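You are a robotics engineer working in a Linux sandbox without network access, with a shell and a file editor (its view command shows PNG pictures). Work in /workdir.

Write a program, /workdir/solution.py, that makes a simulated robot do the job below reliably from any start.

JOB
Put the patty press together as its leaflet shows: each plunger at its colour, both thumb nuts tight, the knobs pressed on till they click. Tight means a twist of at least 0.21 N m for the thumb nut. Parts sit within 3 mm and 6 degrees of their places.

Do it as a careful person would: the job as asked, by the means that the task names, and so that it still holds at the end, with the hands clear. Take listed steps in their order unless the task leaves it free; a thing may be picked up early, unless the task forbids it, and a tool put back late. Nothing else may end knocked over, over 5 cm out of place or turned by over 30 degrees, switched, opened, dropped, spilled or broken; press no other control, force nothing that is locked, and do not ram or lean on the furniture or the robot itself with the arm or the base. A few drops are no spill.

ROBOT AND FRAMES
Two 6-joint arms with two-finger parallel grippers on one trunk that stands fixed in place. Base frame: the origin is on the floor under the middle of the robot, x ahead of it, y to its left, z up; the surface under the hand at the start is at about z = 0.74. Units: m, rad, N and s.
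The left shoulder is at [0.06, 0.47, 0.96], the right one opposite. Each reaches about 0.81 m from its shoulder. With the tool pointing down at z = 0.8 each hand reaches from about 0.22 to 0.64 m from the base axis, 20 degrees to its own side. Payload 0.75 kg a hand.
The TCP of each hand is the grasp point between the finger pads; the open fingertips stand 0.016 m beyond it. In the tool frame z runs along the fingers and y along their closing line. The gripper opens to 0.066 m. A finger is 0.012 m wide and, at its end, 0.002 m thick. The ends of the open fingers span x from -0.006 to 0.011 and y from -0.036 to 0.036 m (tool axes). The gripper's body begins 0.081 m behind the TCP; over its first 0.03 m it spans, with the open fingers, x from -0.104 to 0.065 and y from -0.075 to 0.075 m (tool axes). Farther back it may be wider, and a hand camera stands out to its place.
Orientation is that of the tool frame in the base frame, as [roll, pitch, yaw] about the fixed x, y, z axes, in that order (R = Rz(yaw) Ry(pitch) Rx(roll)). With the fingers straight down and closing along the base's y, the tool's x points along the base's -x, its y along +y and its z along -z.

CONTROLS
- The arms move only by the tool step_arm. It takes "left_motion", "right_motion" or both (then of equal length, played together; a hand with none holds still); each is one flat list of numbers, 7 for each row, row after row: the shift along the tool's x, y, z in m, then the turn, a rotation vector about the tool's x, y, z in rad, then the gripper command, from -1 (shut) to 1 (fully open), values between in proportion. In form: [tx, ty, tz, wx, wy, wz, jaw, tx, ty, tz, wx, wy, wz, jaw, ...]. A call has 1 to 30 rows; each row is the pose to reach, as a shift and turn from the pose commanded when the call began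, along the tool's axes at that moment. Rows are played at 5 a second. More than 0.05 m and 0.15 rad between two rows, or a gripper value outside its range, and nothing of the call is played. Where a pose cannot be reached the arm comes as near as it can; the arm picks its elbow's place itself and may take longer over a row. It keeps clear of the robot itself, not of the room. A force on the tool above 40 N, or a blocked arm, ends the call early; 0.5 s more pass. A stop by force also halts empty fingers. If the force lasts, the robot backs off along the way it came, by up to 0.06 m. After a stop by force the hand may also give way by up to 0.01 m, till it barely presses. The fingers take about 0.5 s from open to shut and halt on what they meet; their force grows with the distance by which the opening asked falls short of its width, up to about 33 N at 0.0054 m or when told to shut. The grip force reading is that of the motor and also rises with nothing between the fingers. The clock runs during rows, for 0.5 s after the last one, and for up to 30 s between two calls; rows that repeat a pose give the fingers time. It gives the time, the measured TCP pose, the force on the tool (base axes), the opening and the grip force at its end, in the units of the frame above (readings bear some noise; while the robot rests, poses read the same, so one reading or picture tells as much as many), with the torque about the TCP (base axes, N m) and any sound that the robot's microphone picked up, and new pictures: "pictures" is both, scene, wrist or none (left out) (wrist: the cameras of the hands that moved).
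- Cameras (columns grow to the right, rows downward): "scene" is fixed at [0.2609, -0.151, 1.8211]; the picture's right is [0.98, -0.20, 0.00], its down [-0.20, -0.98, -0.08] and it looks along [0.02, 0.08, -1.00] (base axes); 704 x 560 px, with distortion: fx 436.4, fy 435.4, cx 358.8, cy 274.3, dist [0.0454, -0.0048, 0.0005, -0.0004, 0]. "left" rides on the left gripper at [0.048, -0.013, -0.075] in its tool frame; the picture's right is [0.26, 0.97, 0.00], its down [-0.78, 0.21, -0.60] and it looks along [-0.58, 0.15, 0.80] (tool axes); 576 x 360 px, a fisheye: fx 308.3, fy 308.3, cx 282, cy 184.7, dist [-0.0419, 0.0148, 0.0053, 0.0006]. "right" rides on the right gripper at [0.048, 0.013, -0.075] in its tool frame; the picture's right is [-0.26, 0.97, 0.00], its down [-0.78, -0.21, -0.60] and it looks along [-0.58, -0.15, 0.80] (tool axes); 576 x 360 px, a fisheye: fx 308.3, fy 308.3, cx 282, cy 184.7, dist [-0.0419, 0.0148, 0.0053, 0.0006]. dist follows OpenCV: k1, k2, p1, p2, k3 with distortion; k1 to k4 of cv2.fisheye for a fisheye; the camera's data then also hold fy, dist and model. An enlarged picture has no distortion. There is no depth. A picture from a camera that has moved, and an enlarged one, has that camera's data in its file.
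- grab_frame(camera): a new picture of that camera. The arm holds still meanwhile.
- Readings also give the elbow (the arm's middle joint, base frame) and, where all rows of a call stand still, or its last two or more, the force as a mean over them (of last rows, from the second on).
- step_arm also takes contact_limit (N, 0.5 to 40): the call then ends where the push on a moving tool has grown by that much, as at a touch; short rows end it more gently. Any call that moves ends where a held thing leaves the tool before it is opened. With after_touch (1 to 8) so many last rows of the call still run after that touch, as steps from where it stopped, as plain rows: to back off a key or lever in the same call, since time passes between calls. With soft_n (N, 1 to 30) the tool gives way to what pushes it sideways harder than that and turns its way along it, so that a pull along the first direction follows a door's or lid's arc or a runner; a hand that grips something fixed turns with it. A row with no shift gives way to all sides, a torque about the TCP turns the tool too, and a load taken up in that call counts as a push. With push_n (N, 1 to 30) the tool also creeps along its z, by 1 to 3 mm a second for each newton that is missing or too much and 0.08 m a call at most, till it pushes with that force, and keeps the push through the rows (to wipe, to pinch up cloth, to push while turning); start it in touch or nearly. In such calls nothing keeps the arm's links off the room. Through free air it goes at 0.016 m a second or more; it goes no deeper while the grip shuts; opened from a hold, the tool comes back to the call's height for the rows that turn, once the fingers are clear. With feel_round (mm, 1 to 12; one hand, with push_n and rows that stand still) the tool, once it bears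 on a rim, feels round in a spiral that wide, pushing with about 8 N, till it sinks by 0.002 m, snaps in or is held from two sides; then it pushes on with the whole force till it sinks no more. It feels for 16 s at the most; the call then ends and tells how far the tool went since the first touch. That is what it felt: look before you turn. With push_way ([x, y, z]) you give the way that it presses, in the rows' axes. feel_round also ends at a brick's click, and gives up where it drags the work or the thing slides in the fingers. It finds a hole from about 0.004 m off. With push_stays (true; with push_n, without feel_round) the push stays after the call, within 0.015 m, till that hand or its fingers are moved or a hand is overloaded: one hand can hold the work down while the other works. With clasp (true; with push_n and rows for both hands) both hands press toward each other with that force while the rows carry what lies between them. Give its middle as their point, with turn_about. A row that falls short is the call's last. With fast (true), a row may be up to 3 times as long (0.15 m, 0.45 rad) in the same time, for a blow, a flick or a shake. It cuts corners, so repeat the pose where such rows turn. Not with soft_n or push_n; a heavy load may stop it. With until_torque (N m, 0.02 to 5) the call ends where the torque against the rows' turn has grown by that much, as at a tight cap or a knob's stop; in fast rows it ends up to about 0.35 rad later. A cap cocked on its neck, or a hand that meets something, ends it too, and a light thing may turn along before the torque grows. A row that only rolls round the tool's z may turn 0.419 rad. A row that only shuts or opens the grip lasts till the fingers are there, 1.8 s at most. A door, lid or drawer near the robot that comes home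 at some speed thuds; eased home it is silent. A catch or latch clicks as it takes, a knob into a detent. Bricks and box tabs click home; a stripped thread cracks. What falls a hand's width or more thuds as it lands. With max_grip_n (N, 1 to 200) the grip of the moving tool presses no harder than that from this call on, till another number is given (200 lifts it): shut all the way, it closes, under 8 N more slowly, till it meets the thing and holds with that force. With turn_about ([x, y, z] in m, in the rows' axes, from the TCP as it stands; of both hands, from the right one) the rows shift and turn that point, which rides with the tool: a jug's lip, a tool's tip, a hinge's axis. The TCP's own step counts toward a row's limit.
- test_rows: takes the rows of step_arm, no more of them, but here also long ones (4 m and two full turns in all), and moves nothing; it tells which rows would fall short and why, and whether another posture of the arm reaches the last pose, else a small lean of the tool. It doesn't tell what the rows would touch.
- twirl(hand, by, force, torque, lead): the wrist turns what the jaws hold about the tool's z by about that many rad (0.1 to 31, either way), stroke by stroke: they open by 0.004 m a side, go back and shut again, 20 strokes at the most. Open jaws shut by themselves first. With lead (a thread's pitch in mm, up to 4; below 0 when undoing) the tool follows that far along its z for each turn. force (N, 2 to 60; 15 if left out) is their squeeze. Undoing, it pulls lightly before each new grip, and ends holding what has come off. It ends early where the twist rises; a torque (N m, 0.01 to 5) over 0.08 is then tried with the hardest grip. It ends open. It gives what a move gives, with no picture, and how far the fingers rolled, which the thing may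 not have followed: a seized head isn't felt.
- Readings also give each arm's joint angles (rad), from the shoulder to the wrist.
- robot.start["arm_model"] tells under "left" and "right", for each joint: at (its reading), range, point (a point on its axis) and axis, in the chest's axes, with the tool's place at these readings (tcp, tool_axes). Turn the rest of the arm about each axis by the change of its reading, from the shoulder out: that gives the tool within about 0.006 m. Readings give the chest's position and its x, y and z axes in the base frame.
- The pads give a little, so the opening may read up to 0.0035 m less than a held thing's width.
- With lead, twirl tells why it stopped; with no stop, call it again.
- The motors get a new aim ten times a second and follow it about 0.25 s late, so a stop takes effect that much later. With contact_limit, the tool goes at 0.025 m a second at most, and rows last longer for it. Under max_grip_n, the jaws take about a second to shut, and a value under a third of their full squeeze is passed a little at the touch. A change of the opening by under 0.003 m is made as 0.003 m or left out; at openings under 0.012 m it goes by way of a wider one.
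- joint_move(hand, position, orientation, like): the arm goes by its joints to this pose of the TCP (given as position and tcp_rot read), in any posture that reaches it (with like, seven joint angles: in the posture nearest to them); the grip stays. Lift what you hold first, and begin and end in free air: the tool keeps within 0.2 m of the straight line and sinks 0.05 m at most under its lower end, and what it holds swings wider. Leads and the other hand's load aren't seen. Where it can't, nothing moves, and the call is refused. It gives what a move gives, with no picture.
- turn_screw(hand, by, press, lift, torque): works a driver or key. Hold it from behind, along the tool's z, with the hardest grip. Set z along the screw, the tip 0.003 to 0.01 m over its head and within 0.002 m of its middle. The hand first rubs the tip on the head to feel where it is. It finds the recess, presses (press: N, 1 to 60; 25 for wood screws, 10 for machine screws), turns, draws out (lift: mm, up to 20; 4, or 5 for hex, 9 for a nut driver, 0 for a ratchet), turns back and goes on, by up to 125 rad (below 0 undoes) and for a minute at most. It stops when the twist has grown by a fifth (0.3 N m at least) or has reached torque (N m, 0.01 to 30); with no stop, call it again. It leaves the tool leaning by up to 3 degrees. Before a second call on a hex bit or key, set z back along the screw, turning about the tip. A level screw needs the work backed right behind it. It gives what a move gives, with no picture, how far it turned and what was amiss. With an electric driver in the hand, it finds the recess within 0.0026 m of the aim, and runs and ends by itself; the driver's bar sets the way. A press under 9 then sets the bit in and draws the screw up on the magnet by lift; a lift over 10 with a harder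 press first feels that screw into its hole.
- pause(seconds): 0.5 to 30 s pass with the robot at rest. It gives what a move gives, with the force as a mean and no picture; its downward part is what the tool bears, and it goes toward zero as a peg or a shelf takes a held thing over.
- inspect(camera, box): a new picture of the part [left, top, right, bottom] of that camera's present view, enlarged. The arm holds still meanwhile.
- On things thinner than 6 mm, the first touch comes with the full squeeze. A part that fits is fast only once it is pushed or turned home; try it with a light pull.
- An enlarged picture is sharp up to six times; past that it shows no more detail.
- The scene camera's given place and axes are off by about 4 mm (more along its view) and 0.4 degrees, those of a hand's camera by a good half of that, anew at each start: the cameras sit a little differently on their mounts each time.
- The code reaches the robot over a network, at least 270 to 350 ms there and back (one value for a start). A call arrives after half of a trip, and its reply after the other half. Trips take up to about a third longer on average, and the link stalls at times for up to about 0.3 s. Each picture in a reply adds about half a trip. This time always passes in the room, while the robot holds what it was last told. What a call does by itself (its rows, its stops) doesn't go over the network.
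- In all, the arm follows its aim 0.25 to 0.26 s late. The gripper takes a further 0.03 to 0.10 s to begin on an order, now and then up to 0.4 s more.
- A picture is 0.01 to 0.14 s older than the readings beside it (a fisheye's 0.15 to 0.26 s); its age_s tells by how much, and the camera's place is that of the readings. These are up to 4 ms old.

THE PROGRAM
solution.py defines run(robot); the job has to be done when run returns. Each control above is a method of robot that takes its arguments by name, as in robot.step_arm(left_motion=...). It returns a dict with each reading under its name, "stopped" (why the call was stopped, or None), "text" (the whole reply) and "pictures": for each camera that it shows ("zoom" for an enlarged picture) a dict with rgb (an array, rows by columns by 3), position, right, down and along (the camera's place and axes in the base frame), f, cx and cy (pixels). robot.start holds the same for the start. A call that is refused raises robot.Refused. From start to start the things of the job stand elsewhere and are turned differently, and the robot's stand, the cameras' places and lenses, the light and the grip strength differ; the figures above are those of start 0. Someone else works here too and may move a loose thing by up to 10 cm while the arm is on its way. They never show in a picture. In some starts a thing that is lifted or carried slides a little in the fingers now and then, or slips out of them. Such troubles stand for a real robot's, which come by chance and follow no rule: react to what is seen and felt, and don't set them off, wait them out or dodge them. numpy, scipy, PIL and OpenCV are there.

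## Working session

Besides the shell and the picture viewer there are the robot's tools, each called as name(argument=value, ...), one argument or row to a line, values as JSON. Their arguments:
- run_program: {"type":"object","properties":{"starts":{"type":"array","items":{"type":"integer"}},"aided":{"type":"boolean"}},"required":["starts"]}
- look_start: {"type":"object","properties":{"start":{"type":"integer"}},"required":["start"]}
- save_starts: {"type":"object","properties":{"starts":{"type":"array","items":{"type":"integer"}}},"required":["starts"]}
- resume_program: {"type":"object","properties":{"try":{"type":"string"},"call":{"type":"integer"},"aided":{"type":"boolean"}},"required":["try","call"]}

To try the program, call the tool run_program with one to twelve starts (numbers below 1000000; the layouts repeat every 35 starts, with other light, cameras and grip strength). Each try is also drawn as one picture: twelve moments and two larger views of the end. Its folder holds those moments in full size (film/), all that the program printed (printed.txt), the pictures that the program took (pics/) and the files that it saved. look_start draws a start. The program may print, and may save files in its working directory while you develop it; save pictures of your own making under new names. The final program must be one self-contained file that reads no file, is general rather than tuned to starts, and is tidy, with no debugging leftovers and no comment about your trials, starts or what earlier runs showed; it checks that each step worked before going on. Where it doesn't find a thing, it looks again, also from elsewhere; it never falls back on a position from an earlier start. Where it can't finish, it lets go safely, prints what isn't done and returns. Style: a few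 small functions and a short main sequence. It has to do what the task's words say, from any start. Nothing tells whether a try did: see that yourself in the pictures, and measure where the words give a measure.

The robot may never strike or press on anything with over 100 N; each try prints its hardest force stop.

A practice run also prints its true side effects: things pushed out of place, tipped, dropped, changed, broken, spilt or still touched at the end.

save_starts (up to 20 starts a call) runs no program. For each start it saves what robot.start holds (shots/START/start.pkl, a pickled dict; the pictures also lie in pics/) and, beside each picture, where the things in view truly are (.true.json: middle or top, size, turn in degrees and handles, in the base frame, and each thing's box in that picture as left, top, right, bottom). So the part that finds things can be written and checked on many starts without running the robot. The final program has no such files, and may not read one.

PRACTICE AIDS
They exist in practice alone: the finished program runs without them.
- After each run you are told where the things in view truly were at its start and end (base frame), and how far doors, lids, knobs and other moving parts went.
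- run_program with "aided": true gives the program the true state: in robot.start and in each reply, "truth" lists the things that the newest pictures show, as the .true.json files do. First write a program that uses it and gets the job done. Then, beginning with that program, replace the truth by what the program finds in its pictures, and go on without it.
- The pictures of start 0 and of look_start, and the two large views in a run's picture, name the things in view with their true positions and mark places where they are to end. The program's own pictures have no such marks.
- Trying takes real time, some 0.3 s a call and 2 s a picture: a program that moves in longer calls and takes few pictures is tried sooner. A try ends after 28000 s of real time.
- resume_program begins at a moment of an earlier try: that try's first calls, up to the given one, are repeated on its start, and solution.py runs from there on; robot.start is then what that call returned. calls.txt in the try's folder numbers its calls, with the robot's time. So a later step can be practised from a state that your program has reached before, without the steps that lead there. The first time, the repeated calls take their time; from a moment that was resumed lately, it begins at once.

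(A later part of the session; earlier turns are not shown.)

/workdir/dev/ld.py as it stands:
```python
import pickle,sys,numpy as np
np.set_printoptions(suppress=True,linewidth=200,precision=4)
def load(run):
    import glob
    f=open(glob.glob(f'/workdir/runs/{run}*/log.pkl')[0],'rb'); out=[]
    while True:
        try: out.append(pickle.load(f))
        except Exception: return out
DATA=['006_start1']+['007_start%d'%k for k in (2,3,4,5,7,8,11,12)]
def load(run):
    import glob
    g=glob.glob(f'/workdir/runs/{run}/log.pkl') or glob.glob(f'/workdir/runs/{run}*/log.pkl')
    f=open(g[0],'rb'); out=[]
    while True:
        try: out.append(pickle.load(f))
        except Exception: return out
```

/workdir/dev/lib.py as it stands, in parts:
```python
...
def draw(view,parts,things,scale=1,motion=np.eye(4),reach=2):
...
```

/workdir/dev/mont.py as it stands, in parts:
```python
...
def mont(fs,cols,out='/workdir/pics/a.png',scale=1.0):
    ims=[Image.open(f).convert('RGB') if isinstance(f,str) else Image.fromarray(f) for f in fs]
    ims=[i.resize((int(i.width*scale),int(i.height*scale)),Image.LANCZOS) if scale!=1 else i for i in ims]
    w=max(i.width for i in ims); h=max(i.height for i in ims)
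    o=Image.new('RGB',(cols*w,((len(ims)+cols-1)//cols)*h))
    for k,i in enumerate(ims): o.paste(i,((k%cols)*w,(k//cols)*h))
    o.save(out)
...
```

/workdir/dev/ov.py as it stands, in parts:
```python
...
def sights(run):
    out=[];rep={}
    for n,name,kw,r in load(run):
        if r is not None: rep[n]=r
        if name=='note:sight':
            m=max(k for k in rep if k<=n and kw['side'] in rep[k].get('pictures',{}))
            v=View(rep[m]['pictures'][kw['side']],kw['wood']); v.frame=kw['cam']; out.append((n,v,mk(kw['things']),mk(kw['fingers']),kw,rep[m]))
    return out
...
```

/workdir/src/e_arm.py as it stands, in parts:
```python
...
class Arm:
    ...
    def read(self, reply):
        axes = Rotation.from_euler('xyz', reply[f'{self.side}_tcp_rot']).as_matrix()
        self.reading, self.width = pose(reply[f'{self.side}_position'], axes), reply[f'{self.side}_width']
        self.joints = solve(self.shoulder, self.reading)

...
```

```bash
cd /workdir; for f in dev/build.sh dev/resume.sh dev/rec.py dev/ov.py dev/jr.py dev/t_plan.py dev/e7.py dev/lib.py; do echo "=== $f"; cat $f; done; ls runs | tail -30; ls dev
```

```text
=== dev/build.sh
#!/bin/bash
# build.sh dev|final [extra file]
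cd /workdir
if [ "$1" = final ]; then
python - <<'PY'
import glob,re
s='\n\n'.join(open(f).read().strip('\n')+'\n' for f in sorted(glob.glob('/workdir/src/[a-y]_*.py')))
s=''.join(l for l in s.splitlines(True) if not l.rstrip().endswith('# dev'))
open('/workdir/solution.py','w').write(s)
PY
else cat src/[a-y]_*.py dev/rec.py $2 > solution.py; fi
python -c "exec(open('/workdir/solution.py').read())"
=== dev/resume.sh
#!/bin/bash
# resume.sh RUN CALL extra.py : dev build with the state noted at that call embedded
cd /workdir/dev
python - "$1" "$2" > /tmp/state.py <<'PY'
import sys,pickle,base64
from ld import load
S=[kw['state'] for n,name,kw,r in load(sys.argv[1]) if name in('note:state','note:aligned') and n==int(sys.argv[2])]
print("import base64\nSTATE=_pk.loads(base64.b64decode(%r))"%base64.b64encode(pickle.dumps(S[-1])))
PY
cd ..; dev/build.sh dev "/tmp/state.py $3"
=== dev/rec.py
# ---- dev recorder ----
import pickle as _pk
import numpy as np
DEBUG = False
_REC = []
class Rec:
    def __init__(s, robot):
        s._r=robot; s.Refused=robot.Refused; s.start=robot.start; s._f=open('log.pkl','wb'); s.n=0; _REC[:]=[s]; s.last=robot.start
        s._dump('start',{},robot.start)
    def _dump(s,name,kw,r):
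        _pk.dump((s.n,name,kw,r),s._f); s._f.flush(); s.n+=1
    def note(s,name,**kw):
        _pk.dump((s.n-1,'note:'+name,kw,None),s._f); s._f.flush()
    def __getattr__(s,name):
        def call(**kw):
            try: r=getattr(s._r,name)(**kw)
            except s.Refused as e:
                print('REFUSED',name,e); raise
            s._dump(name,kw,r); s.last=r; return r
        return call
def _fmt(x):
    if isinstance(x,str): return x
    if isinstance(x,(int,np.integer)): return str(x)
    if isinstance(x,(float,np.floating)): return f'{x:.2f}'
    if isinstance(x,(list,tuple,np.ndarray)): return '['+' '.join(_fmt(y) for y in x)+']'
    return str(x)
def log(*a): print(_REC[0].n-1 if _REC else '',*[_fmt(x) for x in a],flush=True,file=open('log.txt','a'))
def _things(ts): return [(t.kind,t.tone,t.frame.copy(),t.labels,t.fitted) for t in ts]
def note(name,*a):
    if not _REC: return
    if name=='map': _REC[0].note(name,things=_things(a[0]))
    elif name=='sight':
        s,ts=a; arm=s.arm; f=s.hiders()
        _REC[0].note(name,side=arm.side,cam=s.view.frame.copy(),tool=arm.tool,things=_things(ts),fingers=_things(f),held=ts.index(arm.held) if arm.held else None,wood=s.picture.wood,error=arm.error.copy(),doubt=arm.doubt.copy(),grip=arm.grip,lens=list(arm.lens_shifts))
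    elif name in('state','aligned'): _REC[0].note(name,state=_state(a[0]))
    else: _REC[0].note(name,args=a)
def _state(b):
    ts=b.things
    return dict(things=_things(ts),bare=b.bare,arms=[{**a.__dict__,'held':ts.index(a.held) if a.held else None} for a in b.arms])
def restore(robot,st):
    b=Bench.__new__(Bench); b.robot=robot; ts=[]
    for k,t,f,l,fit in st['things']: p=Part(k,t,f,l); p.fitted=fit; ts.append(p)
    b.base,b.parts,b.bare=ts[0],ts[1:],st['bare']; b.arms=[]
    for d in st['arms']:
        a=Arm.__new__(Arm); a.__dict__.update(d); a.held=None if d['held'] is None else ts[d['held']]; b.arms.append(a)
    return b
=== dev/ov.py
# ov.py run cols scale n1 n2 ... : overlays of the sights at these calls
import sys,os; os.chdir('/workdir/dev')
exec(open('lib.py').read())
def mk(ts):
    out=[]
    for k,t,f,l,fit in ts: p=Part(k,t,f,l); p.fitted=fit; out.append(p)
    return out
def sights(run):
    out=[];rep={}
    for n,name,kw,r in load(run):
        if r is not None: rep[n]=r
        if name=='note:sight':
            m=max(k for k in rep if k<=n and kw['side'] in rep[k].get('pictures',{}))
            v=View(rep[m]['pictures'][kw['side']],kw['wood']); v.frame=kw['cam']; out.append((n,v,mk(kw['things']),mk(kw['fingers']),kw,rep[m]))
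    return out
if __name__=='__main__':
    run,cols,scale=sys.argv[1],int(sys.argv[2]),float(sys.argv[3]); want=[int(x) for x in sys.argv[4:]]
    ims=[]
    for n,v,ts,fs,kw,r in sights(run):
        if n in want:
            im=draw(v,ts,ts+fs,scale); cv2.putText(im,str(n),(5,20),0,.7,(255,255,255),2); ims.append(im)
    mont(ims,cols)
=== dev/jr.py
exec(open('lib.py').read())
import sys
def trace(run,side,lo,hi):
    L=load(run); cmd=None
    for n,name,kw,r in L:
        if name=='joint_move' and kw['hand']==side: cmd=pose(kw['position'],Rotation.from_euler('xyz',kw['orientation']).as_matrix())
        if name=='step_arm' and f'{side}_motion' in kw:
            rows=np.reshape(kw[f'{side}_motion'],(-1,7)); C=[cmd@pose(x[:3],turn(x[3:6])) for x in rows]; cmd=C[-1]
            rd=pose(r[f'{side}_position'],Rotation.from_euler('xyz',r[f'{side}_tcp_rot']).as_matrix())
            if lo<=n<=hi:
                qc=solve(SHOULDERS[side],cmd); q=solve(SHOULDERS[side],rd)
                print(n,len(rows),'t%.1f'%r['time'],'qc',qc[1:3].round(3),qc[3:5].round(2),'q-qc',((q-qc)*1e3).round().astype(int),'z',round(rd[2,3]*1e3-740,1),'zc',round(cmd[2,3]*1e3-740,1),'F',r[f'{side}_wrist_force'],r['stopped'] or '', [l[:150] for l in r['text'].splitlines() if 'short' in l or 'reach' in l])
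            if r['stopped']: cmd=rd
if __name__=='__main__': trace(sys.argv[1],sys.argv[2],int(sys.argv[3]),int(sys.argv[4]))
=== dev/t_plan.py
exec(open('lib.py').read())
import pickle,time,sys,os
from rec import _fmt
def log(*a): print(*[_fmt(x) for x in a]) if VERB else None
VERB=len(sys.argv)>1
if not os.path.exists('maps2.pkl'):
    M={}
    for run in DATA:
        L=load(run); V,base,parts,s=survey_of(L); plan=Plan(V,*AREA)
        M[run]=({k:v for k,v in L[0][3].items() if k!='pictures'},[(p.kind,p.tone,p.frame,p.labels) for p in [base]+parts],plan.xy[::12, ::12][band_mean(plan.likeness('wood', 0), 0, 45)[::12, ::12] > 0.85])
    pickle.dump(M,open('maps2.pkl','wb'))
for run,(st,ts,bare) in pickle.load(open('maps2.pkl','rb')).items():
    if VERB and not any(run.endswith('start'+a) for a in sys.argv[1:]): continue
    class R: start=st
    b=Bench(R); ts=[Part(*t) for t in ts]; b.base,b.parts,b.bare=ts[0],ts[1:],bare; t=time.time(); out=[]
    for kind in SEATS:
        try:
            while task:=next_task(b,kind):
                part=task[0]; leg=plan_leg(b,*task); out.append(f"{kind[:2]}{'*'*int(leg.entry==0)}:"+'/'.join(f"{-np.arcsin(h.tool[2,0])/DEG:.0f}({h.cost:.0f})" for h in leg.holds)); part.frame=leg.goal; part.fitted=leg.entry>0
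        except Failed as e: out.append(f'FAILED {e} {part.place}')
    print(run,b.base.place[:2],f'{time.time()-t:.0f}s',' '.join(out))
=== dev/e7.py
def run(robot):
    robot=Rec(robot); b=restore(robot,STATE); arm=[a for a in b.arms if a.held][0]; nut=arm.held
    seat=min((seat_of(b,'nut',y) for y in POSTS),key=lambda s:norm(s[:3,3]-arm.tool[:3,3]))
    goal=pose(seat[:3,3],(arm.tool@arm.grip)[:3,:3]); axis=goal[:3,3]
    first=shifted(goal@inv(arm.grip),0*UP)
    angle=Strokes(arm,nut,goal,10*MM,b.cloud(nut)).stroke(first)[1]; log('stroke',angle)
    at=lambda a:shifted(twist(np.r_[0,0,0,-a*UP],axis)@first,left*UP)
    left=7.3*MM; total=0
    def tell(name,r): log(name,total,-turn_of(arm.tool[:3,:3]@first[:3,:3].T)[2]/DEG,gap(first,arm.tool)[2]*1e3,arm.width*1e3,r[arm.side+'_wrist_torque'],-np.dot(r[arm.side+'_wrist_torque'],arm.reading[:3,2]),r[arm.side+'_grasp_force'],r['stopped'],[(t['centre'][2]*1e3,t['yaw']) for t in r.get('truth',[]) if 'nut' in t['name']][:1])
    for k in range(20):
        if k<18:
            r=b.play([arm],line_paths([arm],[at(angle)],.01,.12)); total+=angle; tell('turn',r)
        else:
            note('state',b)
            for a in np.r_[np.arange(.05,.8,.05),1.2,1.6]: r=b.play([arm],line_paths([arm],[at(a)],.01,.12)); tell('step %.1f'%(a/DEG),r)
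        left=max(0,7.3*MM-total*1.25*MM/2/np.pi)
        b.set_jaws([arm],.042); arm.held=None
        b.play([arm],line_paths([arm],[at(0)],.01,.12)); b.align([arm],[at(0)],1*MM)
        tell('shut',b.set_jaws([arm],0.0))
    b.set_jaws([arm],.042); b.move([arm],[shifted(arm.tool,.04*UP)],look=True); nut.fitted=True; nut.frame=goal; note('state',b)
=== dev/lib.py
import glob
DEBUG=False
for _f in sorted(glob.glob('/workdir/src/[a-y]_*.py')): exec(compile(open(_f).read(),_f,'exec'))
from ld import load,DATA
from mont import mont
def draw(view,parts,things,scale=1,motion=np.eye(4),reach=2):
    img=cv2.resize(view.lens['rgb'],None,fx=scale,fy=scale,interpolation=cv2.INTER_CUBIC).copy()
    e=Edges(view,parts,things)
    if len(e.points):
        px,_=e.in_picture(view,motion); f,n,s=e.search(view,motion,reach)
        for p,q,w in zip(px,f,s):
            c=(0,255,0) if w>.5 and norm(p-q)<1.5 else (255,0,255)
            cv2.circle(img,tuple(int(round(((x+.5)*scale-.5)*16)) for x in p),14,c,-1,cv2.LINE_AA,4)
    return img
def survey_of(L):
    V=[View(r['pictures']['zoom']) for n,name,kw,r in L if name=='inspect' and kw['camera']=='scene'][:5]
    plan=Plan(V,(.2,-.5),(.8,.6)); s,base=find_base(V,plan)
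    return V,base,find_loose(V,plan,[base]),s
def wrist_pics(L,h=None):
    out=[];last=None
    for n,name,kw,r in L:
        if r is None: continue
        if 'left_position' in r: last=r
        for c,p in r.get('pictures',{}).items():
            cam=kw['camera'] if c=='zoom' else c
            if cam!='scene' and (h is None or cam==h): out.append((cam,p,last,n))
    return out
def log(*a): pass
def note(*a): pass
003_start0
004_start0
005_start0
006_start1
007_start11
007_start12
007_start2
007_start3
007_start4
007_start5
007_start7
007_start8
008_start0
008_start1
008_start2
009_start0
010_start1
011_start1
011_start12
012_start0
012_start3
012_start7
013_start0
013_start1
013_start12
013_start2
013_start3
013_start5
014_start1
015_start1
ba.pkl
ba.py
build.sh
crop.py
e1.py
e2.py
e3.py
e4.py
e5.py
e6.py
e7.py
id.pkl
jr.py
kin.py
ld.py
lib.py
loc.pkl
maps.pkl
maps2.pkl
mont.py
ov.py
rec.py
resume.sh
t_col.py
t_fing.py
t_fing2.py
t_id.py
t_id2.py
t_kp.py
t_loc.py
t_plan.py
t_reach.py
t_sv.py
```

View /workdir/start0/pics/000_scene.png

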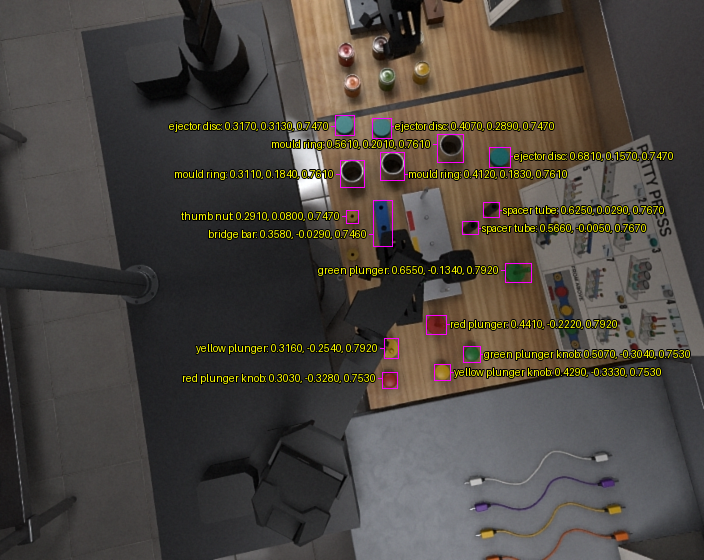

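```bash
cd /workdir; ls runs/013_start1 | head; cat runs/013_start1/printed.txt; grep -v -E "locate|mount|route" runs/013_start1/log.txt | cut -c1-170 | head -90
```

```text
calls.txt
film
film.png
log.pkl
log.txt
pics
printed.txt
solution.py
Not done: experiment.
9 survey 17 [0.47 -0.03 0.74]
17 plan disc [2.04 inf] [[left 35.00 0.64 0.62]] 
20 refit disc 0.94 [0.01 -0.01 0.00 0.00 0.00 0.00]
21 refit disc 0.98 [0.01 -0.01 0.00 0.00 0.00 0.00]
22 align 0 [[-0.15 -0.71 0.68 -2.51 1.08 1.75]] [-0.07]
23 lower [[-0.05 0.77 6.73]]
24 lower [[0.70 -0.03 -0.41]]
25 closed [46.10] [[1.91 0.32 0.25]]
27 grip disc 0.84 [108] [2.06 -0.18 0.67 0.12 -0.10 0.00]
28 grip disc 0.84 [108] [-0.06 0.22 -0.23 -0.30 0.12 -0.00]
33 align 4 [[-1.16 -0.36 -1.10 -3.07 8.09 5.83]] [-1.61]
34 lower [[-0.22 1.56 5.24]]
35 lower [[1.11 0.88 -0.34]]
37 refit disc 0.82 [0.32 -0.05 -0.09 -0.01 -0.01 -0.00]
37 placed disc -0.34 0.82
37 plan disc [0.80 inf] [[left 21.00 -0.19 -0.14]] 
38 refit disc 0.91 [-0.02 -0.02 0.00 0.00 0.00 0.00]
39 refit disc 0.94 [-0.00 -0.00 0.00 0.00 0.00 0.00]
40 align 0 [[-0.23 1.01 0.53 2.78 -2.08 -2.84]] [-0.25]
41 lower [[-0.14 0.68 6.50]]
42 lower [[-0.50 0.32 -0.79]]
43 closed [45.50] [[1.26 0.06 0.16]]
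45 grip disc 0.82 [112] [0.26 0.13 0.55 -0.21 -0.26 0.00]
46 grip disc 0.83 [112] [0.21 0.15 -0.03 0.12 0.12 0.00]
47 align 0 [[-0.45 0.31 -0.91 4.29 2.70 -0.40]] [-0.30]
48 lower [[0.15 -0.40 6.47]]
49 lower [[0.91 -0.95 6.63]]
50 grip disc 0.83 [112] [-0.18 0.13 -0.05 0.20 0.43 0.00]
51 grip disc 0.81 [112] [0.07 0.06 0.06 -0.02 -0.16 -0.00]
54 align 2 [[-0.26 -0.05 -0.09 -1.12 -0.09 -0.36]] [-0.13]
55 lower [[-0.35 0.93 4.29]]
56 lower [[0.32 0.12 0.31]]
58 refit disc 0.99 [-0.05 -0.04 -0.02 -0.01 0.03 -0.00]
58 placed disc 0.31 0.99
58 plan disc [0.51 inf] [[left -7.00 -2.60 -2.61]] 
60 refit disc 0.92 [-0.01 -0.01 0.00 0.00 0.00 0.00]
61 refit disc 0.90 [0.01 -0.01 0.00 0.00 0.00 0.00]
63 align 1 [[-0.14 -1.07 -0.51 -1.71 -0.06 2.23]] [-1.13]
64 lower [[-0.71 1.25 7.00]]
65 lower [[0.05 1.45 -2.23]]
66 closed [45.20] [[-0.95 0.82 -2.20]]
68 grip disc 0.83 [114] [-0.39 0.68 0.05 -0.17 -0.55 0.00]
69 grip disc 0.83 [114] [-0.19 0.05 0.22 0.06 -0.00 -0.00]
70 align 0 [[-0.28 -0.38 -0.92 0.97 1.87 -2.26]] [0.03]
71 lower [[-0.05 0.57 4.73]]
72 lower [[1.13 -0.65 6.18]]
73 grip disc 0.83 [114] [0.10 -0.13 -0.32 0.13 0.04 -0.00]
74 grip disc 0.83 [114] [0.15 0.09 0.23 -0.13 -0.07 0.00]
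75 align 0 [[-0.56 -0.03 -0.47 0.02 1.19 -2.41]] [0.07]
76 lower [[-0.07 0.63 4.86]]
77 lower [[0.02 -0.16 2.45]]
78 lower [[0.03 0.54 -0.18]]
80 refit disc 1.00 [0.10 0.14 -0.05 0.02 -0.05 0.00]
80 placed disc -0.18 1.00
80 plan ring [0.76 inf] [[left 21.00 -0.36 -0.48]] 
82 refit ring 0.77 [0.00 0.00 0.00 0.00 0.00 0.00]
83 refit ring 0.77 [-0.04 -0.00 0.00 0.00 0.00 0.00]
84 align 0 [[-0.05 -0.74 -0.83 -0.89 -3.41 -3.98]] [-0.82]
85 lower [[-0.78 0.67 16.91]]
86 lower [[0.54 0.42 6.75]]
87 lower [[-0.47 0.98 -0.78]]
88 closed [54.80] [[0.10 0.24 -0.55]]
90 grip ring 0.32 [229] [1.37 -0.35 0.67 -0.24 -1.39 -0.00]
91 grip ring 0.39 [227] [-0.23 0.27 0.36 0.49 0.80 0.00]
94 align 2 [[-0.18 -0.04 1.72 1.59 0.08 0.68]] [2.00]
95 lower [[1.60 -1.21 16.05]]
96 grip ring 0.34 [228] [0.34 -0.09 -0.44 -0.45 -0.65 -0.00]
97 grip ring 0.35 [227] [-0.18 -0.04 0.28 0.40 0.61 0.00]
102 align 4 [[-0.27 0.55 -0.86 -0.38 -1.39 -2.44]] [-0.12]
103 lower [[-0.35 1.02 13.89]]
104 lower [[-0.61 0.20 7.08]]
105 lower [[-0.37 0.43 0.31]]
107 refit ring 0.69 [-0.27 0.02 -0.21 -0.03 -0.04 0.00]
107 placed ring 0.31 0.69
107 plan ring [0.09 inf] [[left 7.00 1.02 1.07]] 
108 refit ring 0.44 [0.04 0.01 0.00 0.00 0.00 0.00]
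109 refit ring 0.66 [0.05 -0.03 0.00 0.00 0.00 0.00]
110 align 0 [[0.44 -0.43 0.10 -2.04 0.65 1.77]] [-0.67]
111 lower [[-0.60 1.21 14.83]]
112 lower [[0.41 0.43 4.02]]
113 lower [[-0.42 0.47 -0.19]]
114 closed [54.50] [[-0.61 0.75 -0.19]]
116 grip ring 0.32 [254] [0.65 -0.69 -0.07 -0.83 -0.11 -0.00]
117 grip ring 0.37 [254] [-0.30 0.02 0.11 -0.06 0.12 0.00]
122 align 4 [[0.66 -0.75 4.64 -3.04 -4.03 -2.66]] [1.54]
123 lower [[-0.61 -0.03 7.63]]
124 lower [[-0.10 0.06 6.23]]
126 refit ring 0.46 [0.65 1.59 -0.09 -0.26 0.13 0.00]
126 placed ring 6.23 0.46
126 plan ring [2.70 0.00] [[right -0.00 2.08 2.08]] 
```

```bash
cd /workdir; grep -v -E "locate|mount|route|align|shut" runs/015_start1/log.txt | cut -c1-190 | tail -62; tail -5 runs/015_start1/calls.txt | cut -c1-300; cd dev; python - <<'E'
from ld import load
L=load('015_start1')
for n,name,kw,r in L[-4:]:
    if r: print(r['text']); print([t for t in r['truth'] if 'nut' in t['name'] or 'knob' in t['name']])
E
```

```text
0 stroke 2.09
1 turn 2.09 120.04 7.93 29.00 [-0.19 -0.21 0.06] -0.01 24.80 None [[836.00 -175.00]]
6 turn 4.19 119.82 8.55 29.00 [0.00 0.04 0.11] 0.11 24.50 None [[835.00 66.00]]
11 turn 6.28 119.79 7.47 29.00 [-0.07 -0.23 0.13] 0.08 24.80 None [[835.00 -53.00]]
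16 turn 8.38 119.79 6.86 28.70 [0.09 -0.06 0.02] 0.03 25.20 None [[834.00 -171.00]]
21 turn 10.47 119.80 5.87 28.70 [0.08 0.03 -0.02] 0.00 25.60 None [[834.00 70.00]]
26 turn 12.57 119.77 6.16 28.40 [0.07 0.09 -0.04] -0.01 25.40 None [[833.00 -48.00]]
31 turn 14.66 119.76 5.67 28.40 [0.24 0.24 -0.01] 0.08 25.10 None [[833.00 -167.00]]
36 turn 16.76 119.70 6.07 28.40 [-0.24 -0.15 0.11] 0.03 25.60 None [[833.00 74.00]]
42 turn 18.85 119.79 4.06 28.40 [-0.27 -0.28 0.16] 0.06 25.00 None [[832.00 -45.00]]
47 turn 20.94 119.90 2.74 28.40 [-0.17 0.13 0.01] -0.01 25.10 None [[832.00 -165.00]]
53 turn 23.04 119.67 3.56 28.40 [-0.35 -0.19 0.14] 0.03 25.20 None [[831.00 76.00]]
61 turn 25.13 120.07 3.63 28.40 [-0.34 -0.14 0.01] -0.09 25.30 None [[831.00 -45.00]]
66 turn 27.23 119.62 2.37 28.40 [-0.34 -0.20 0.08] -0.03 25.00 None [[831.00 -164.00]]
71 turn 29.32 119.92 3.25 28.40 [-0.14 0.19 0.03] 0.02 25.00 None [[830.00 76.00]]
76 turn 31.42 119.89 1.69 28.40 [-0.06 -0.16 0.04] 0.00 25.40 None [[830.00 -44.00]]
82 turn 33.51 119.72 0.83 28.40 [0.00 0.03 0.12] 0.12 24.50 None [[829.00 -164.00]]
88 turn 35.60 119.60 1.48 28.40 [-0.27 -0.16 0.12] 0.03 24.80 None [[829.00 76.00]]
93 turn 37.70 119.52 1.07 28.40 [-0.31 -0.23 0.18] 0.07 24.90 None [[828.00 -44.00]]
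102 step 2.9 37.70 2.82 0.23 28.40 [0.10 0.06 0.11] 0.10 25.50 None [[828.00 -46.00]]
103 step 5.7 37.70 5.52 0.22 28.40 [-0.10 -0.11 0.17] 0.17 24.90 None [[828.00 -49.00]]
104 step 8.6 37.70 8.15 0.27 28.40 [-0.07 -0.13 0.09] 0.08 25.50 None [[828.00 -52.00]]
105 step 11.5 37.70 11.14 0.25 28.40 [-0.07 -0.24 0.17] 0.14 25.00 None [[828.00 -55.00]]
106 step 14.3 37.70 14.00 0.30 28.40 [0.00 -0.20 0.15] 0.12 24.90 None [[828.00 -58.00]]
107 step 17.2 37.70 16.81 0.36 28.40 [-0.03 -0.18 0.17] 0.14 25.20 None [[828.00 -61.00]]
108 step 20.1 37.70 19.43 0.31 28.40 [-0.12 -0.20 0.21] 0.19 25.00 None [[828.00 -63.00]]
109 step 22.9 37.70 21.84 0.25 28.40 [0.00 0.35 0.26] 0.32 25.00 None [[828.00 -65.00]]
110 step 25.8 37.70 24.77 0.29 28.40 [-0.27 -0.07 0.33] 0.34 25.10 None [[828.00 -68.00]]
111 step 28.6 37.70 27.75 0.33 28.40 [-0.22 -0.15 0.35] 0.33 24.80 None [[828.00 -70.00]]
112 step 31.5 37.70 30.81 0.35 28.70 [-0.22 -0.11 0.34] 0.33 24.80 None [[828.00 -70.00]]
113 step 34.4 37.70 33.71 0.37 29.00 [-0.20 -0.03 0.28] 0.28 25.00 None [[828.00 -70.00]]
114 step 37.2 37.70 36.42 0.67 29.00 [-0.05 -0.09 0.32] 0.30 24.90 None [[828.00 -70.00]]
115 step 40.1 37.70 39.57 0.71 29.00 [-0.05 -0.08 0.32] 0.30 24.90 None [[828.00 -71.00]]
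116 step 43.0 37.70 42.51 0.58 29.00 [0.02 0.39 0.12] 0.20 25.20 None [[828.00 -71.00]]
117 step 68.8 37.70 68.10 0.88 28.70 [-0.10 -0.17 0.19] 0.14 25.50 None [[828.00 -71.00]]
118 STOPPED stopped in row 7 (left hand): the held thing left the tool; the commanded pose is now the measured one
118 step 91.7 37.70 90.12 -1.18 0.00 [0.05 0.05 0.02] 0.04 15.70 stopped in row 7 (left hand): the held thing left the tool; the commanded pose is now the measured one [[828.00 -71.00]]
127 step 2.9 37.70 2.22 8.27 28.10 [-0.12 -0.01 0.25] 0.26 24.90 None [[828.00 -71.00]]
128 STOPPED stopped in row 4 (left hand): the held thing left the tool; the commanded pose is now the measured one
128 step 5.7 37.70 5.66 11.72 0.00 [0.07 0.08 0.01] 0.01 19.50 stopped in row 4 (left hand): the held thing left the tool; the commanded pose is now the measured one [[828.00 -71.00]]
129 step 8.6 37.70 8.42 11.80 0.00 [-0.03 0.00 -0.06] -0.05 19.80 None [[828.00 -71.00]]
130 step 11.5 37.70 11.26 11.88 0.00 [0.13 0.12 -0.03] -0.03 19.90 None [[828.00 -71.00]]
131 step 14.3 37.70 14.21 12.05 0.00 [0.02 0.07 -0.05] -0.04 19.60 None [[828.00 -71.00]]
132 step 17.2 37.70 17.10 12.20 0.00 [0.15 0.17 -0.01] -0.00 19.40 None [[828.00 -71.00]]
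133 step 20.1 37.70 20.06 12.38 0.00 [0.11 0.13 -0.02] -0.01 19.90 None [[828.00 -71.00]]
134 step 22.9 37.70 22.75 12.40 0.00 [0.04 0.06 0.01] 0.02 19.30 None [[828.00 -71.00]]
135 step 25.8 37.70 25.75 12.43 0.00 [-0.01 -0.08 0.03] 0.01 19.70 None [[828.00 -71.00]]
136 step 28.6 37.70 28.73 12.26 0.00 [0.02 0.07 0.01] 0.02 19.80 None [[828.00 -71.00]]
137 step 31.5 37.70 31.27 12.30 0.00 [0.04 -0.04 0.06] 0.05 19.90 None [[828.00 -71.00]]
138 step 34.4 37.70 34.46 12.19 0.00 [0.06 0.00 0.02] 0.01 18.80 None [[828.00 -71.00]]
139 step 37.2 37.70 37.16 12.10 0.00 [0.02 -0.10 0.07] 0.04 19.30 None [[828.00 -71.00]]
140 step 40.1 37.70 40.03 12.42 0.00 [-0.01 -0.03 0.07] 0.06 19.50 None [[828.00 -71.00]]
141 step 43.0 37.70 42.93 12.29 0.00 [0.08 0.07 -0.08] -0.07 19.60 None [[828.00 -71.00]]
142 step 68.8 37.70 68.56 11.96 0.00 [-0.02 -0.02 0.08] 0.07 20.10 None [[828.00 -71.00]]
143 step 91.7 37.70 91.37 11.85 0.00 [-0.01 -0.03 0.06] 0.05 19.30 None [[828.00 -71.00]]
481 1314.3 s step_arm
482 1316.4 s step_arm
483 1318.1 s step_arm
484 1319.9 s step_arm
485 1322.6 s step_arm
time: 1318.1
left_position: [0.4725, 0.0991, 0.848]
left_tcp_rot: [-3.133, 0.222, 2.684]
left_wrist_force: [-3.2, 3.5, -1.4]
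left_mean force: [-0.89, 1.2, 0.42]
left_wrist_torque: [-0.08, -0.09, 0.03]
left_width: 0.0284
left_grasp_force: 24.8
left_joint angles: [0.752, 0.677, 0.0, 1.283, -0.066, 0.969, 0.325]
left_elbow: [0.2308, 0.3098, 1.156]
right_position: [0.2843, -0.5994, 1.0517]
right_tcp_rot: [3.058, 0.047, 2.559]
right_wrist_force: [0.1, 0.6, -0.7]
right_mean force: [-0.25, 0.17, 0.21]
right_wrist_torque: [0.0, 0.03, -0.01]
right_width: 0.0478
right_grasp_force: 0.1
right_joint angles: [-0.588, -0.363, 0.0, 1.97, 0.086, 1.487, -0.014]
right_elbow: [0.0182, -0.4421, 1.262]
left joints allow a turn about the tool's z of: [3.316, -2.618]
chest position: [0.0, -0.0, 0.9604]
chest axes: [[1.0, 0.0, -0.0002], [0.0, 1.0, 0.0], [0.0002, 0.0, 1.0]]
[{'name': 'red plunger knob', 'centre': [0.375, -0.301, 0.753], 'size': [0.036, 0.036, 0.026], 'yaw': 5.0, 'tilt': 0, 'foot_top_z': [0.74, 0.766]}, {'name': 'yellow plunger knob', 'centre': [0.486, -0.32, 0.753], 'size': [0.036, 0.036, 0.026], 'yaw': -101.0, 'tilt': 0, 'foot_top_z': [0.74, 0.766]}, {'name': 'green plunger knob', 'centre': [0.663, -0.338, 0.753], 'size': [0.036, 0.036, 0.026], 'yaw': 175.0, 'tilt': 0, 'foot_top_z': [0.74, 0.766]}, {'name': 'thumb nut', 'centre': [0.47, 0.093, 0.828], 'size': [0.03, 0.03, 0.015], 'yaw': -71.0, 'tilt': 0, 'foot_top_z': [0.821, 0.836]}, {'name': 'thumb nut', 'centre': [0.271, -0.181, 0.747], 'size': [0.03, 0.03, 0.015], 'yaw': 22.0, 'tilt': 0, 'foot_top_z': [0.74, 0.755]}]
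time: 1319.9
left_position: [0.473, 0.0987, 0.8481]
left_tcp_rot: [-3.131, 0.225, 2.684]
left_wrist_force: [0.9, -0.5, -0.7]
left_mean force: [1.25, -0.79, -1.21]
left_wrist_torque: [-0.07, -0.04, -0.01]
left_width: 0.0423
left_grasp_force: 0.1
left_joint angles: [0.752, 0.677, 0.0, 1.283, -0.066, 0.965, 0.325]
left_elbow: [0.231, 0.3101, 1.1569]
right_position: [0.2843, -0.5994, 1.0517]
right_tcp_rot: [3.058, 0.047, 2.559]
right_wrist_force: [0.2, 1.0, 0.2]
right_mean force: [0.16, 0.09, -0.02]
right_wrist_torque: [-0.01, 0.02, 0.04]
right_width: 0.0478
right_grasp_force: 0.0
right_joint angles: [-0.588, -0.363, 0.0, 1.97, 0.086, 1.487, -0.014]
right_elbow: [0.0182, -0.4421, 1.262]
left joints allow a turn about the tool's z of: [3.316, -2.618]
chest position: [-0.0001, -0.0, 0.9604]
chest axes: [[1.0, 0.0, 0.0], [0.0, 1.0, 0.0], [0.0, 0.0, 1.0]]
[{'name': 'red plunger knob', 'centre': [0.375, -0.301, 0.753], 'size': [0.036, 0.036, 0.026], 'yaw': 5.0, 'tilt': 0, 'foot_top_z': [0.74, 0.766]}, {'name': 'yellow plunger knob', 'centre': [0.486, -0.32, 0.753], 'size': [0.036, 0.036, 0.026], 'yaw': -101.0, 'tilt': 0, 'foot_top_z': [0.74, 0.766]}, {'name': 'green plunger knob', 'centre': [0.663, -0.338, 0.753], 'size': [0.036, 0.036, 0.026], 'yaw': 175.0, 'tilt': 0, 'foot_top_z': [0.74, 0.766]}, {'name': 'thumb nut', 'centre': [0.47, 0.093, 0.828], 'size': [0.03, 0.03, 0.015], 'yaw': -71.0, 'tilt': 0, 'foot_top_z': [0.821, 0.836]}, {'name': 'thumb nut', 'centre': [0.271, -0.181, 0.747], 'size': [0.03, 0.03, 0.015], 'yaw': 22.0, 'tilt': 0, 'foot_top_z': [0.74, 0.755]}]
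time: 1322.6
left_position: [0.4737, 0.097, 0.8957]
left_tcp_rot: [-3.123, 0.239, 2.684]
left_wrist_force: [2.2, -2.4, -0.8]
left_wrist_torque: [0.08, 0.06, 0.05]
left_width: 0.0423
left_grasp_force: 0.1
left_joint angles: [0.752, 0.614, 0.0, 1.229, -0.058, 1.065, 0.314]
left_elbow: [0.222, 0.3187, 1.1708]
right_position: [0.2843, -0.5994, 1.0517]
right_tcp_rot: [3.058, 0.047, 2.559]
right_wrist_force: [0.2, 1.3, 0.1]
right_wrist_torque: [0.01, 0.02, -0.02]
right_width: 0.0478
right_grasp_force: 0.2
right_joint angles: [-0.588, -0.363, 0.0, 1.97, 0.086, 1.487, -0.014]
right_elbow: [0.0182, -0.4421, 1.262]
left joints allow a turn about the tool's z of: [3.316, -2.618]
chest position: [-0.0001, -0.0, 0.9604]
chest axes: [[1.0, 0.0, 0.0], [0.0, 1.0, 0.0], [0.0, 0.0, 1.0]]
[{'name': 'red plunger knob', 'centre': [0.375, -0.301, 0.753], 'size': [0.036, 0.036, 0.026], 'yaw': 5.0, 'tilt': 0, 'foot_top_z': [0.74, 0.766]}, {'name': 'yellow plunger knob', 'centre': [0.486, -0.32, 0.753], 'size': [0.036, 0.036, 0.026], 'yaw': -101.0, 'tilt': 0, 'foot_top_z': [0.74, 0.766]}, {'name': 'green plunger knob', 'centre': [0.663, -0.338, 0.753], 'size': [0.036, 0.036, 0.026], 'yaw': 175.0, 'tilt': 0, 'foot_top_z': [0.74, 0.766]}, {'name': 'thumb nut', 'centre': [0.47, 0.093, 0.828], 'size': [0.03, 0.03, 0.015], 'yaw': -71.0, 'tilt': 0, 'foot_top_z': [0.821, 0.836]}, {'name': 'thumb nut', 'centre': [0.271, -0.181, 0.747], 'size': [0.03, 0.03, 0.015], 'yaw': 22.0, 'tilt': 0, 'foot_top_z': [0.74, 0.755]}]
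```

```bash
cd /workdir; grep -H -E "grip ring" runs/013_start{0,2,3,5,12}/log.txt | cut -c1-120 | awk 'NR%3==1' | head -30; grep -H -E "(grip|refit) (spacer|bar|nut)" runs/013_start{1,3,5,12}/log.txt | cut -c1-120 | awk 'NR%3==1' | head -40; grep -n "any" dev/ba.py
```

```text
runs/013_start0/log.txt:101 grip ring 0.26 [213] [1.77 -0.63 1.36 -0.35 -0.59 0.00]
runs/013_start0/log.txt:110 grip ring 0.46 [212] [-0.44 -0.97 -0.58 -0.87 0.69 -0.00]
runs/013_start0/log.txt:123 grip ring 0.38 [218] [0.78 0.69 0.66 0.64 -0.61 0.00]
runs/013_start0/log.txt:128 grip ring 0.32 [222] [0.03 0.15 0.09 -0.03 -0.01 -0.00]
runs/013_start0/log.txt:146 grip ring 0.36 [235] [0.98 -1.51 0.71 -4.60 -3.16 -0.02]
runs/013_start0/log.txt:167 grip ring 0.45 [249] [-2.78 2.12 2.14 2.23 0.99 -0.00]
runs/013_start2/log.txt:126 grip ring 0.19 [167] [-4.29 -2.94 -0.73 -0.97 5.63 -0.05]
runs/013_start3/log.txt:118 grip ring 0.37 [272] [-0.68 1.74 0.68 0.77 -0.74 -0.00]
runs/013_start3/log.txt:140 grip ring 0.52 [281] [-0.25 0.46 0.05 -0.02 0.16 -0.00]
runs/013_start5/log.txt:135 grip ring 0.29 [203] [-1.25 1.22 -1.50 1.32 2.37 -0.01]
runs/013_start5/log.txt:141 grip ring 0.35 [201] [-1.27 0.20 -1.60 0.08 3.20 0.01]
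runs/013_start5/log.txt:184 grip ring 0.34 [239] [0.79 -0.05 0.06 -1.34 -0.69 0.00]
runs/013_start12/log.txt:85 grip ring 0.64 [258] [-0.02 -1.37 -0.46 -1.49 -0.03 -0.00]
runs/013_start12/log.txt:126 grip ring 0.42 [243] [-1.07 -0.17 -2.68 0.05 -0.51 0.00]
runs/013_start1/log.txt:231 refit spacer 0.98 [-0.01 0.02 0.00 0.00 0.00 0.00]
runs/013_start1/log.txt:241 grip spacer 0.79 [94] [0.01 -0.06 0.18 0.05 0.12 -0.00]
runs/013_start1/log.txt:263 refit spacer 0.99 [-0.04 -0.02 0.00 0.00 0.00 0.00]
runs/013_start1/log.txt:285 refit spacer 0.90 [0.01 -0.81 0.09 -0.10 -0.06 0.00]
runs/013_start1/log.txt:288 refit bar 0.62 [-0.08 0.52 0.00 0.00 0.00 -0.05]
runs/013_start1/log.txt:295 grip bar 0.57 [224] [0.83 0.62 -0.89 -0.33 -0.32 -0.10]
runs/013_start1/log.txt:312 refit bar 0.76 [0.32 -0.24 -0.20 -0.10 0.04 0.00]
runs/013_start1/log.txt:315 refit nut 0.97 [-0.02 -0.01 0.00 0.00 0.00 0.00]
runs/013_start3/log.txt:220 refit spacer 1.00 [-0.01 -0.00 0.00 0.00 0.00 0.00]
runs/013_start3/log.txt:229 grip spacer 0.74 [78] [-0.05 -0.01 -0.14 -0.03 -0.01 -0.00]
runs/013_start3/log.txt:258 refit spacer 0.82 [0.18 0.36 0.08 -0.04 -0.01 -0.00]
runs/013_start3/log.txt:273 grip spacer 0.86 [58] [-0.27 0.84 0.79 -0.04 0.36 -0.00]
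runs/013_start3/log.txt:294 refit bar 0.66 [0.01 -2.40 0.00 0.00 0.00 0.01]
runs/013_start3/log.txt:297 refit bar 0.62 [-0.04 0.10 0.00 0.00 0.00 0.03]
runs/013_start3/log.txt:307 grip bar 0.63 [182] [0.06 -0.03 -1.51 0.73 0.19 -0.01]
runs/013_start3/log.txt:317 grip bar 0.60 [207] [0.27 -0.30 -2.22 -0.96 0.26 -0.10]
runs/013_start3/log.txt:327 grip bar 0.62 [180] [-0.10 0.27 3.07 -1.40 -0.04 0.03]
runs/013_start3/log.txt:328 grip bar 0.61 [201] [-0.06 0.08 0.19 0.07 0.08 -0.02]
runs/013_start3/log.txt:344 grip bar 0.63 [187] [0.10 -0.35 -1.36 0.48 0.01 0.06]
runs/013_start3/log.txt:352 grip bar 0.56 [203] [0.23 0.17 1.04 0.45 0.18 -0.08]
runs/013_start3/log.txt:364 refit bar 0.75 [0.08 -2.27 0.20 0.21 -0.00 -0.00]
runs/013_start3/log.txt:367 refit nut 0.83 [0.01 0.03 0.00 0.00 0.00 0.00]
runs/013_start5/log.txt:277 refit spacer 0.77 [0.01 0.06 0.00 0.00 0.00 0.00]
runs/013_start5/log.txt:286 grip spacer 0.93 [55] [-0.17 -0.06 -0.37 0.20 -0.06 0.00]
runs/013_start5/log.txt:292 refit spacer 1.00 [0.00 -0.01 0.00 0.00 0.00 0.00]
runs/013_start5/log.txt:315 refit spacer 0.94 [0.37 -0.47 0.10 0.04 0.02 0.00]
runs/013_start5/log.txt:350 refit spacer 0.37 [0.68 0.41 0.00 0.00 0.00 0.00]
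runs/013_start5/log.txt:394 refit spacer 0.34 [-0.07 0.25 0.00 0.00 0.00 0.00]
runs/013_start5/log.txt:415 grip spacer 0.71 [54] [0.36 3.23 0.63 2.86 -1.08 0.00]
runs/013_start12/log.txt:253 refit spacer 0.82 [-0.22 0.18 0.00 0.00 0.00 0.00]
runs/013_start12/log.txt:264 grip spacer 0.78 [52] [-0.52 -0.06 0.01 0.06 0.08 -0.00]
runs/013_start12/log.txt:283 refit spacer 0.90 [0.00 -0.01 0.00 0.00 0.00 0.00]
runs/013_start12/log.txt:308 refit spacer 0.80 [-0.00 -0.10 0.04 0.09 -0.11 -0.00]
runs/013_start12/log.txt:312 refit bar 0.66 [0.26 -3.36 0.00 0.00 0.00 -0.00]
runs/013_start12/log.txt:319 grip bar 0.62 [214] [-0.41 0.53 0.53 0.11 -0.17 0.37]
runs/013_start12/log.txt:334 refit bar 0.77 [0.02 -3.20 -0.02 0.27 -0.02 -0.00]
runs/013_start12/log.txt:337 refit nut 0.96 [0.03 -0.01 0.00 0.00 0.00 0.00]
18:       'spacer':[(round_shape((d.sp_ri,55),sides=20),'any')],
19:       'base':[(box_shape((-d.b_w,d.b_w),(-d.b_l,d.b_l),(d.plate,)),'grey')]+[(round_shape((d.post_r,d.post_t),at=y,sides=20),'any') for y in (d.post_q,-d.post_q)]+[(round_shape((d.peg_r,d.peg_t),at=y,sides=20),'any') for y in (d.peg_p,0,-d.peg_p)]
40:                if tone=='any' and norm(b[0][0]-view.eye)>.2: continue
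47:                for solid in thing.solids if chosen.any() else (): shown[chosen]&=~solid.blocks(carry(back,view.eye),carry(back,points[chosen]),margin)
49:            for solid in thing.solids if alike.any() else (): shown[alike]&=~solid.blocks(carry(back,view.eye),carry(back,3*outside[alike]-2*view.eye),0)
53:        likeness=lambda rgb,t:(np.broadcast_to(-.125*np.arange(rgb.shape[1]),rgb.shape[:2]) if t=='any' else _lk(rgb,t))
```

```bash
cd /workdir/dev; cat > ovm.py <<'E'
# ovm.py cols scale run:call ... (raw=1 -> no marks)
exec(open('ov.py').read().split("if __name__")[0])
cols,scale=int(sys.argv[1]),float(sys.argv[2]); ims=[]; C={}
for a in sys.argv[3:]:
    run,c=a.split(':'); S=C.get(run) or C.setdefault(run,sights(run))
    for n,v,ts,fs,kw,r in S:
        if n==int(c):
            im=draw(v,ts,ts+fs,scale); cv2.putText(im,a,(5,20),0,.6,(255,255,255),2); ims.append(im)
mont(ims,cols)
E
python ovm.py 3 1 013_start0:101 013_start0:146 013_start0:167 013_start2:126 013_start3:118 013_start5:135 013_start5:184 013_start12:85 013_start12:126; ls /workdir/pics
```

```text
a.png
b.png
leaf.png
ov.png
```

View /workdir/pics/a.png

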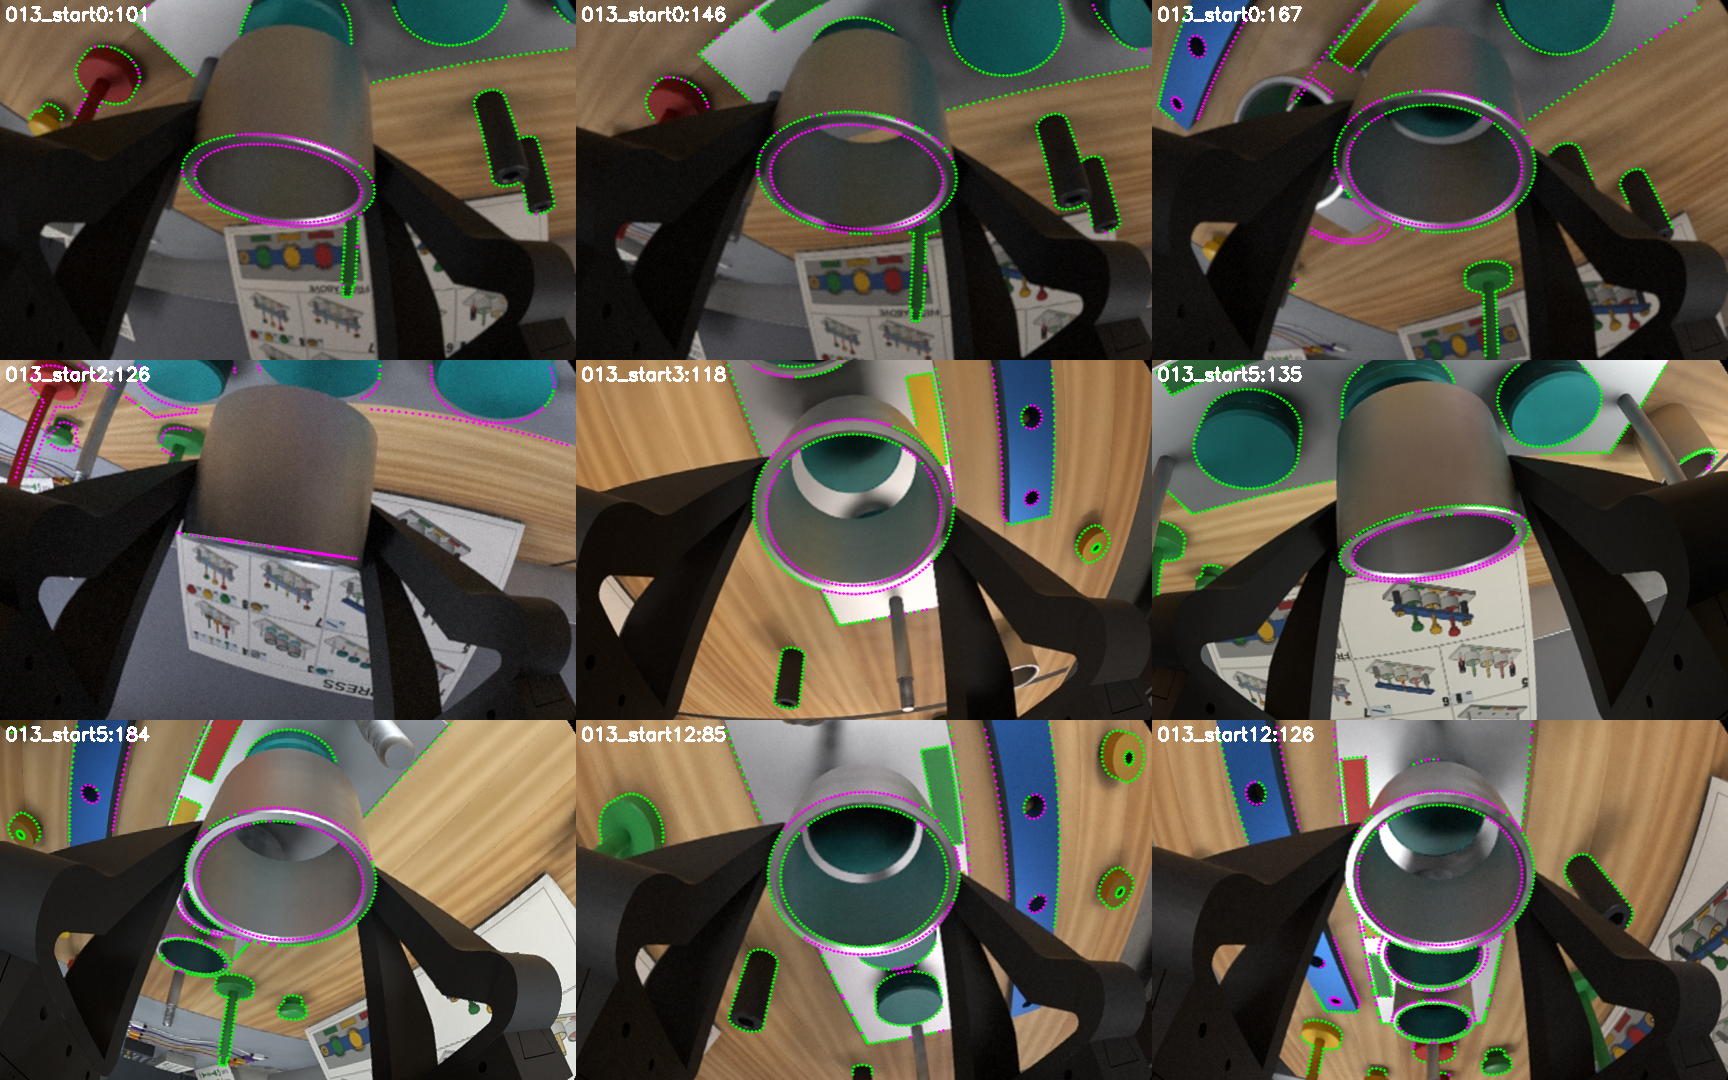

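```bash
cd /workdir/dev; python ovm.py 3 1 013_start5:350 013_start5:394 013_start5:415 013_start3:307 013_start3:327 013_start12:312 013_start12:334 013_start1:315 013_start1:329; grep -E "nut" ../runs/013_start{1,3,12}/log.txt | cut -c1-140
```

```text
../runs/013_start1/log.txt:312 plan nut [3.28 inf] [[left 14.00 -0.30 -0.30]] 
../runs/013_start1/log.txt:314 refit nut 0.99 [-0.00 0.01 0.00 0.00 0.00 0.00]
../runs/013_start1/log.txt:315 refit nut 0.97 [-0.02 -0.01 0.00 0.00 0.00 0.00]
../runs/013_start1/log.txt:322 grip nut 0.77 [87] [0.37 -0.63 -0.22 -0.64 0.28 -0.00]
../runs/013_start1/log.txt:323 grip nut 0.79 [86] [-0.23 0.07 -0.06 -0.26 -0.33 -0.00]
../runs/013_start3/log.txt:364 plan nut [6.91 5.21 8.89 8.90 8.90 8.92 8.93] [[right 28.00 -1.21 -1.20]] 
../runs/013_start3/log.txt:366 refit nut 0.77 [0.01 0.00 0.00 0.00 0.00 0.00]
../runs/013_start3/log.txt:367 refit nut 0.83 [0.01 0.03 0.00 0.00 0.00 0.00]
../runs/013_start3/log.txt:373 grip nut 0.67 [73] [-0.33 -0.25 -0.04 0.12 -0.63 -0.00]
../runs/013_start3/log.txt:374 grip nut 0.66 [76] [0.32 0.17 -0.16 0.11 -0.33 -0.00]
../runs/013_start12/log.txt:334 plan nut [8.51 5.03 11.19 11.19 11.17 11.12 11.11] [[right 28.00 -1.24 -1.22]] 
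../runs/013_start12/log.txt:336 refit nut 0.99 [0.03 -0.05 0.00 0.00 0.00 0.00]
../runs/013_start12/log.txt:337 refit nut 0.96 [0.03 -0.01 0.00 0.00 0.00 0.00]
../runs/013_start12/log.txt:346 grip nut 0.89 [83] [1.13 0.61 0.25 0.21 0.29 -0.00]
../runs/013_start12/log.txt:347 grip nut 0.91 [83] [-0.12 0.26 0.17 0.30 -0.01 0.00]
```

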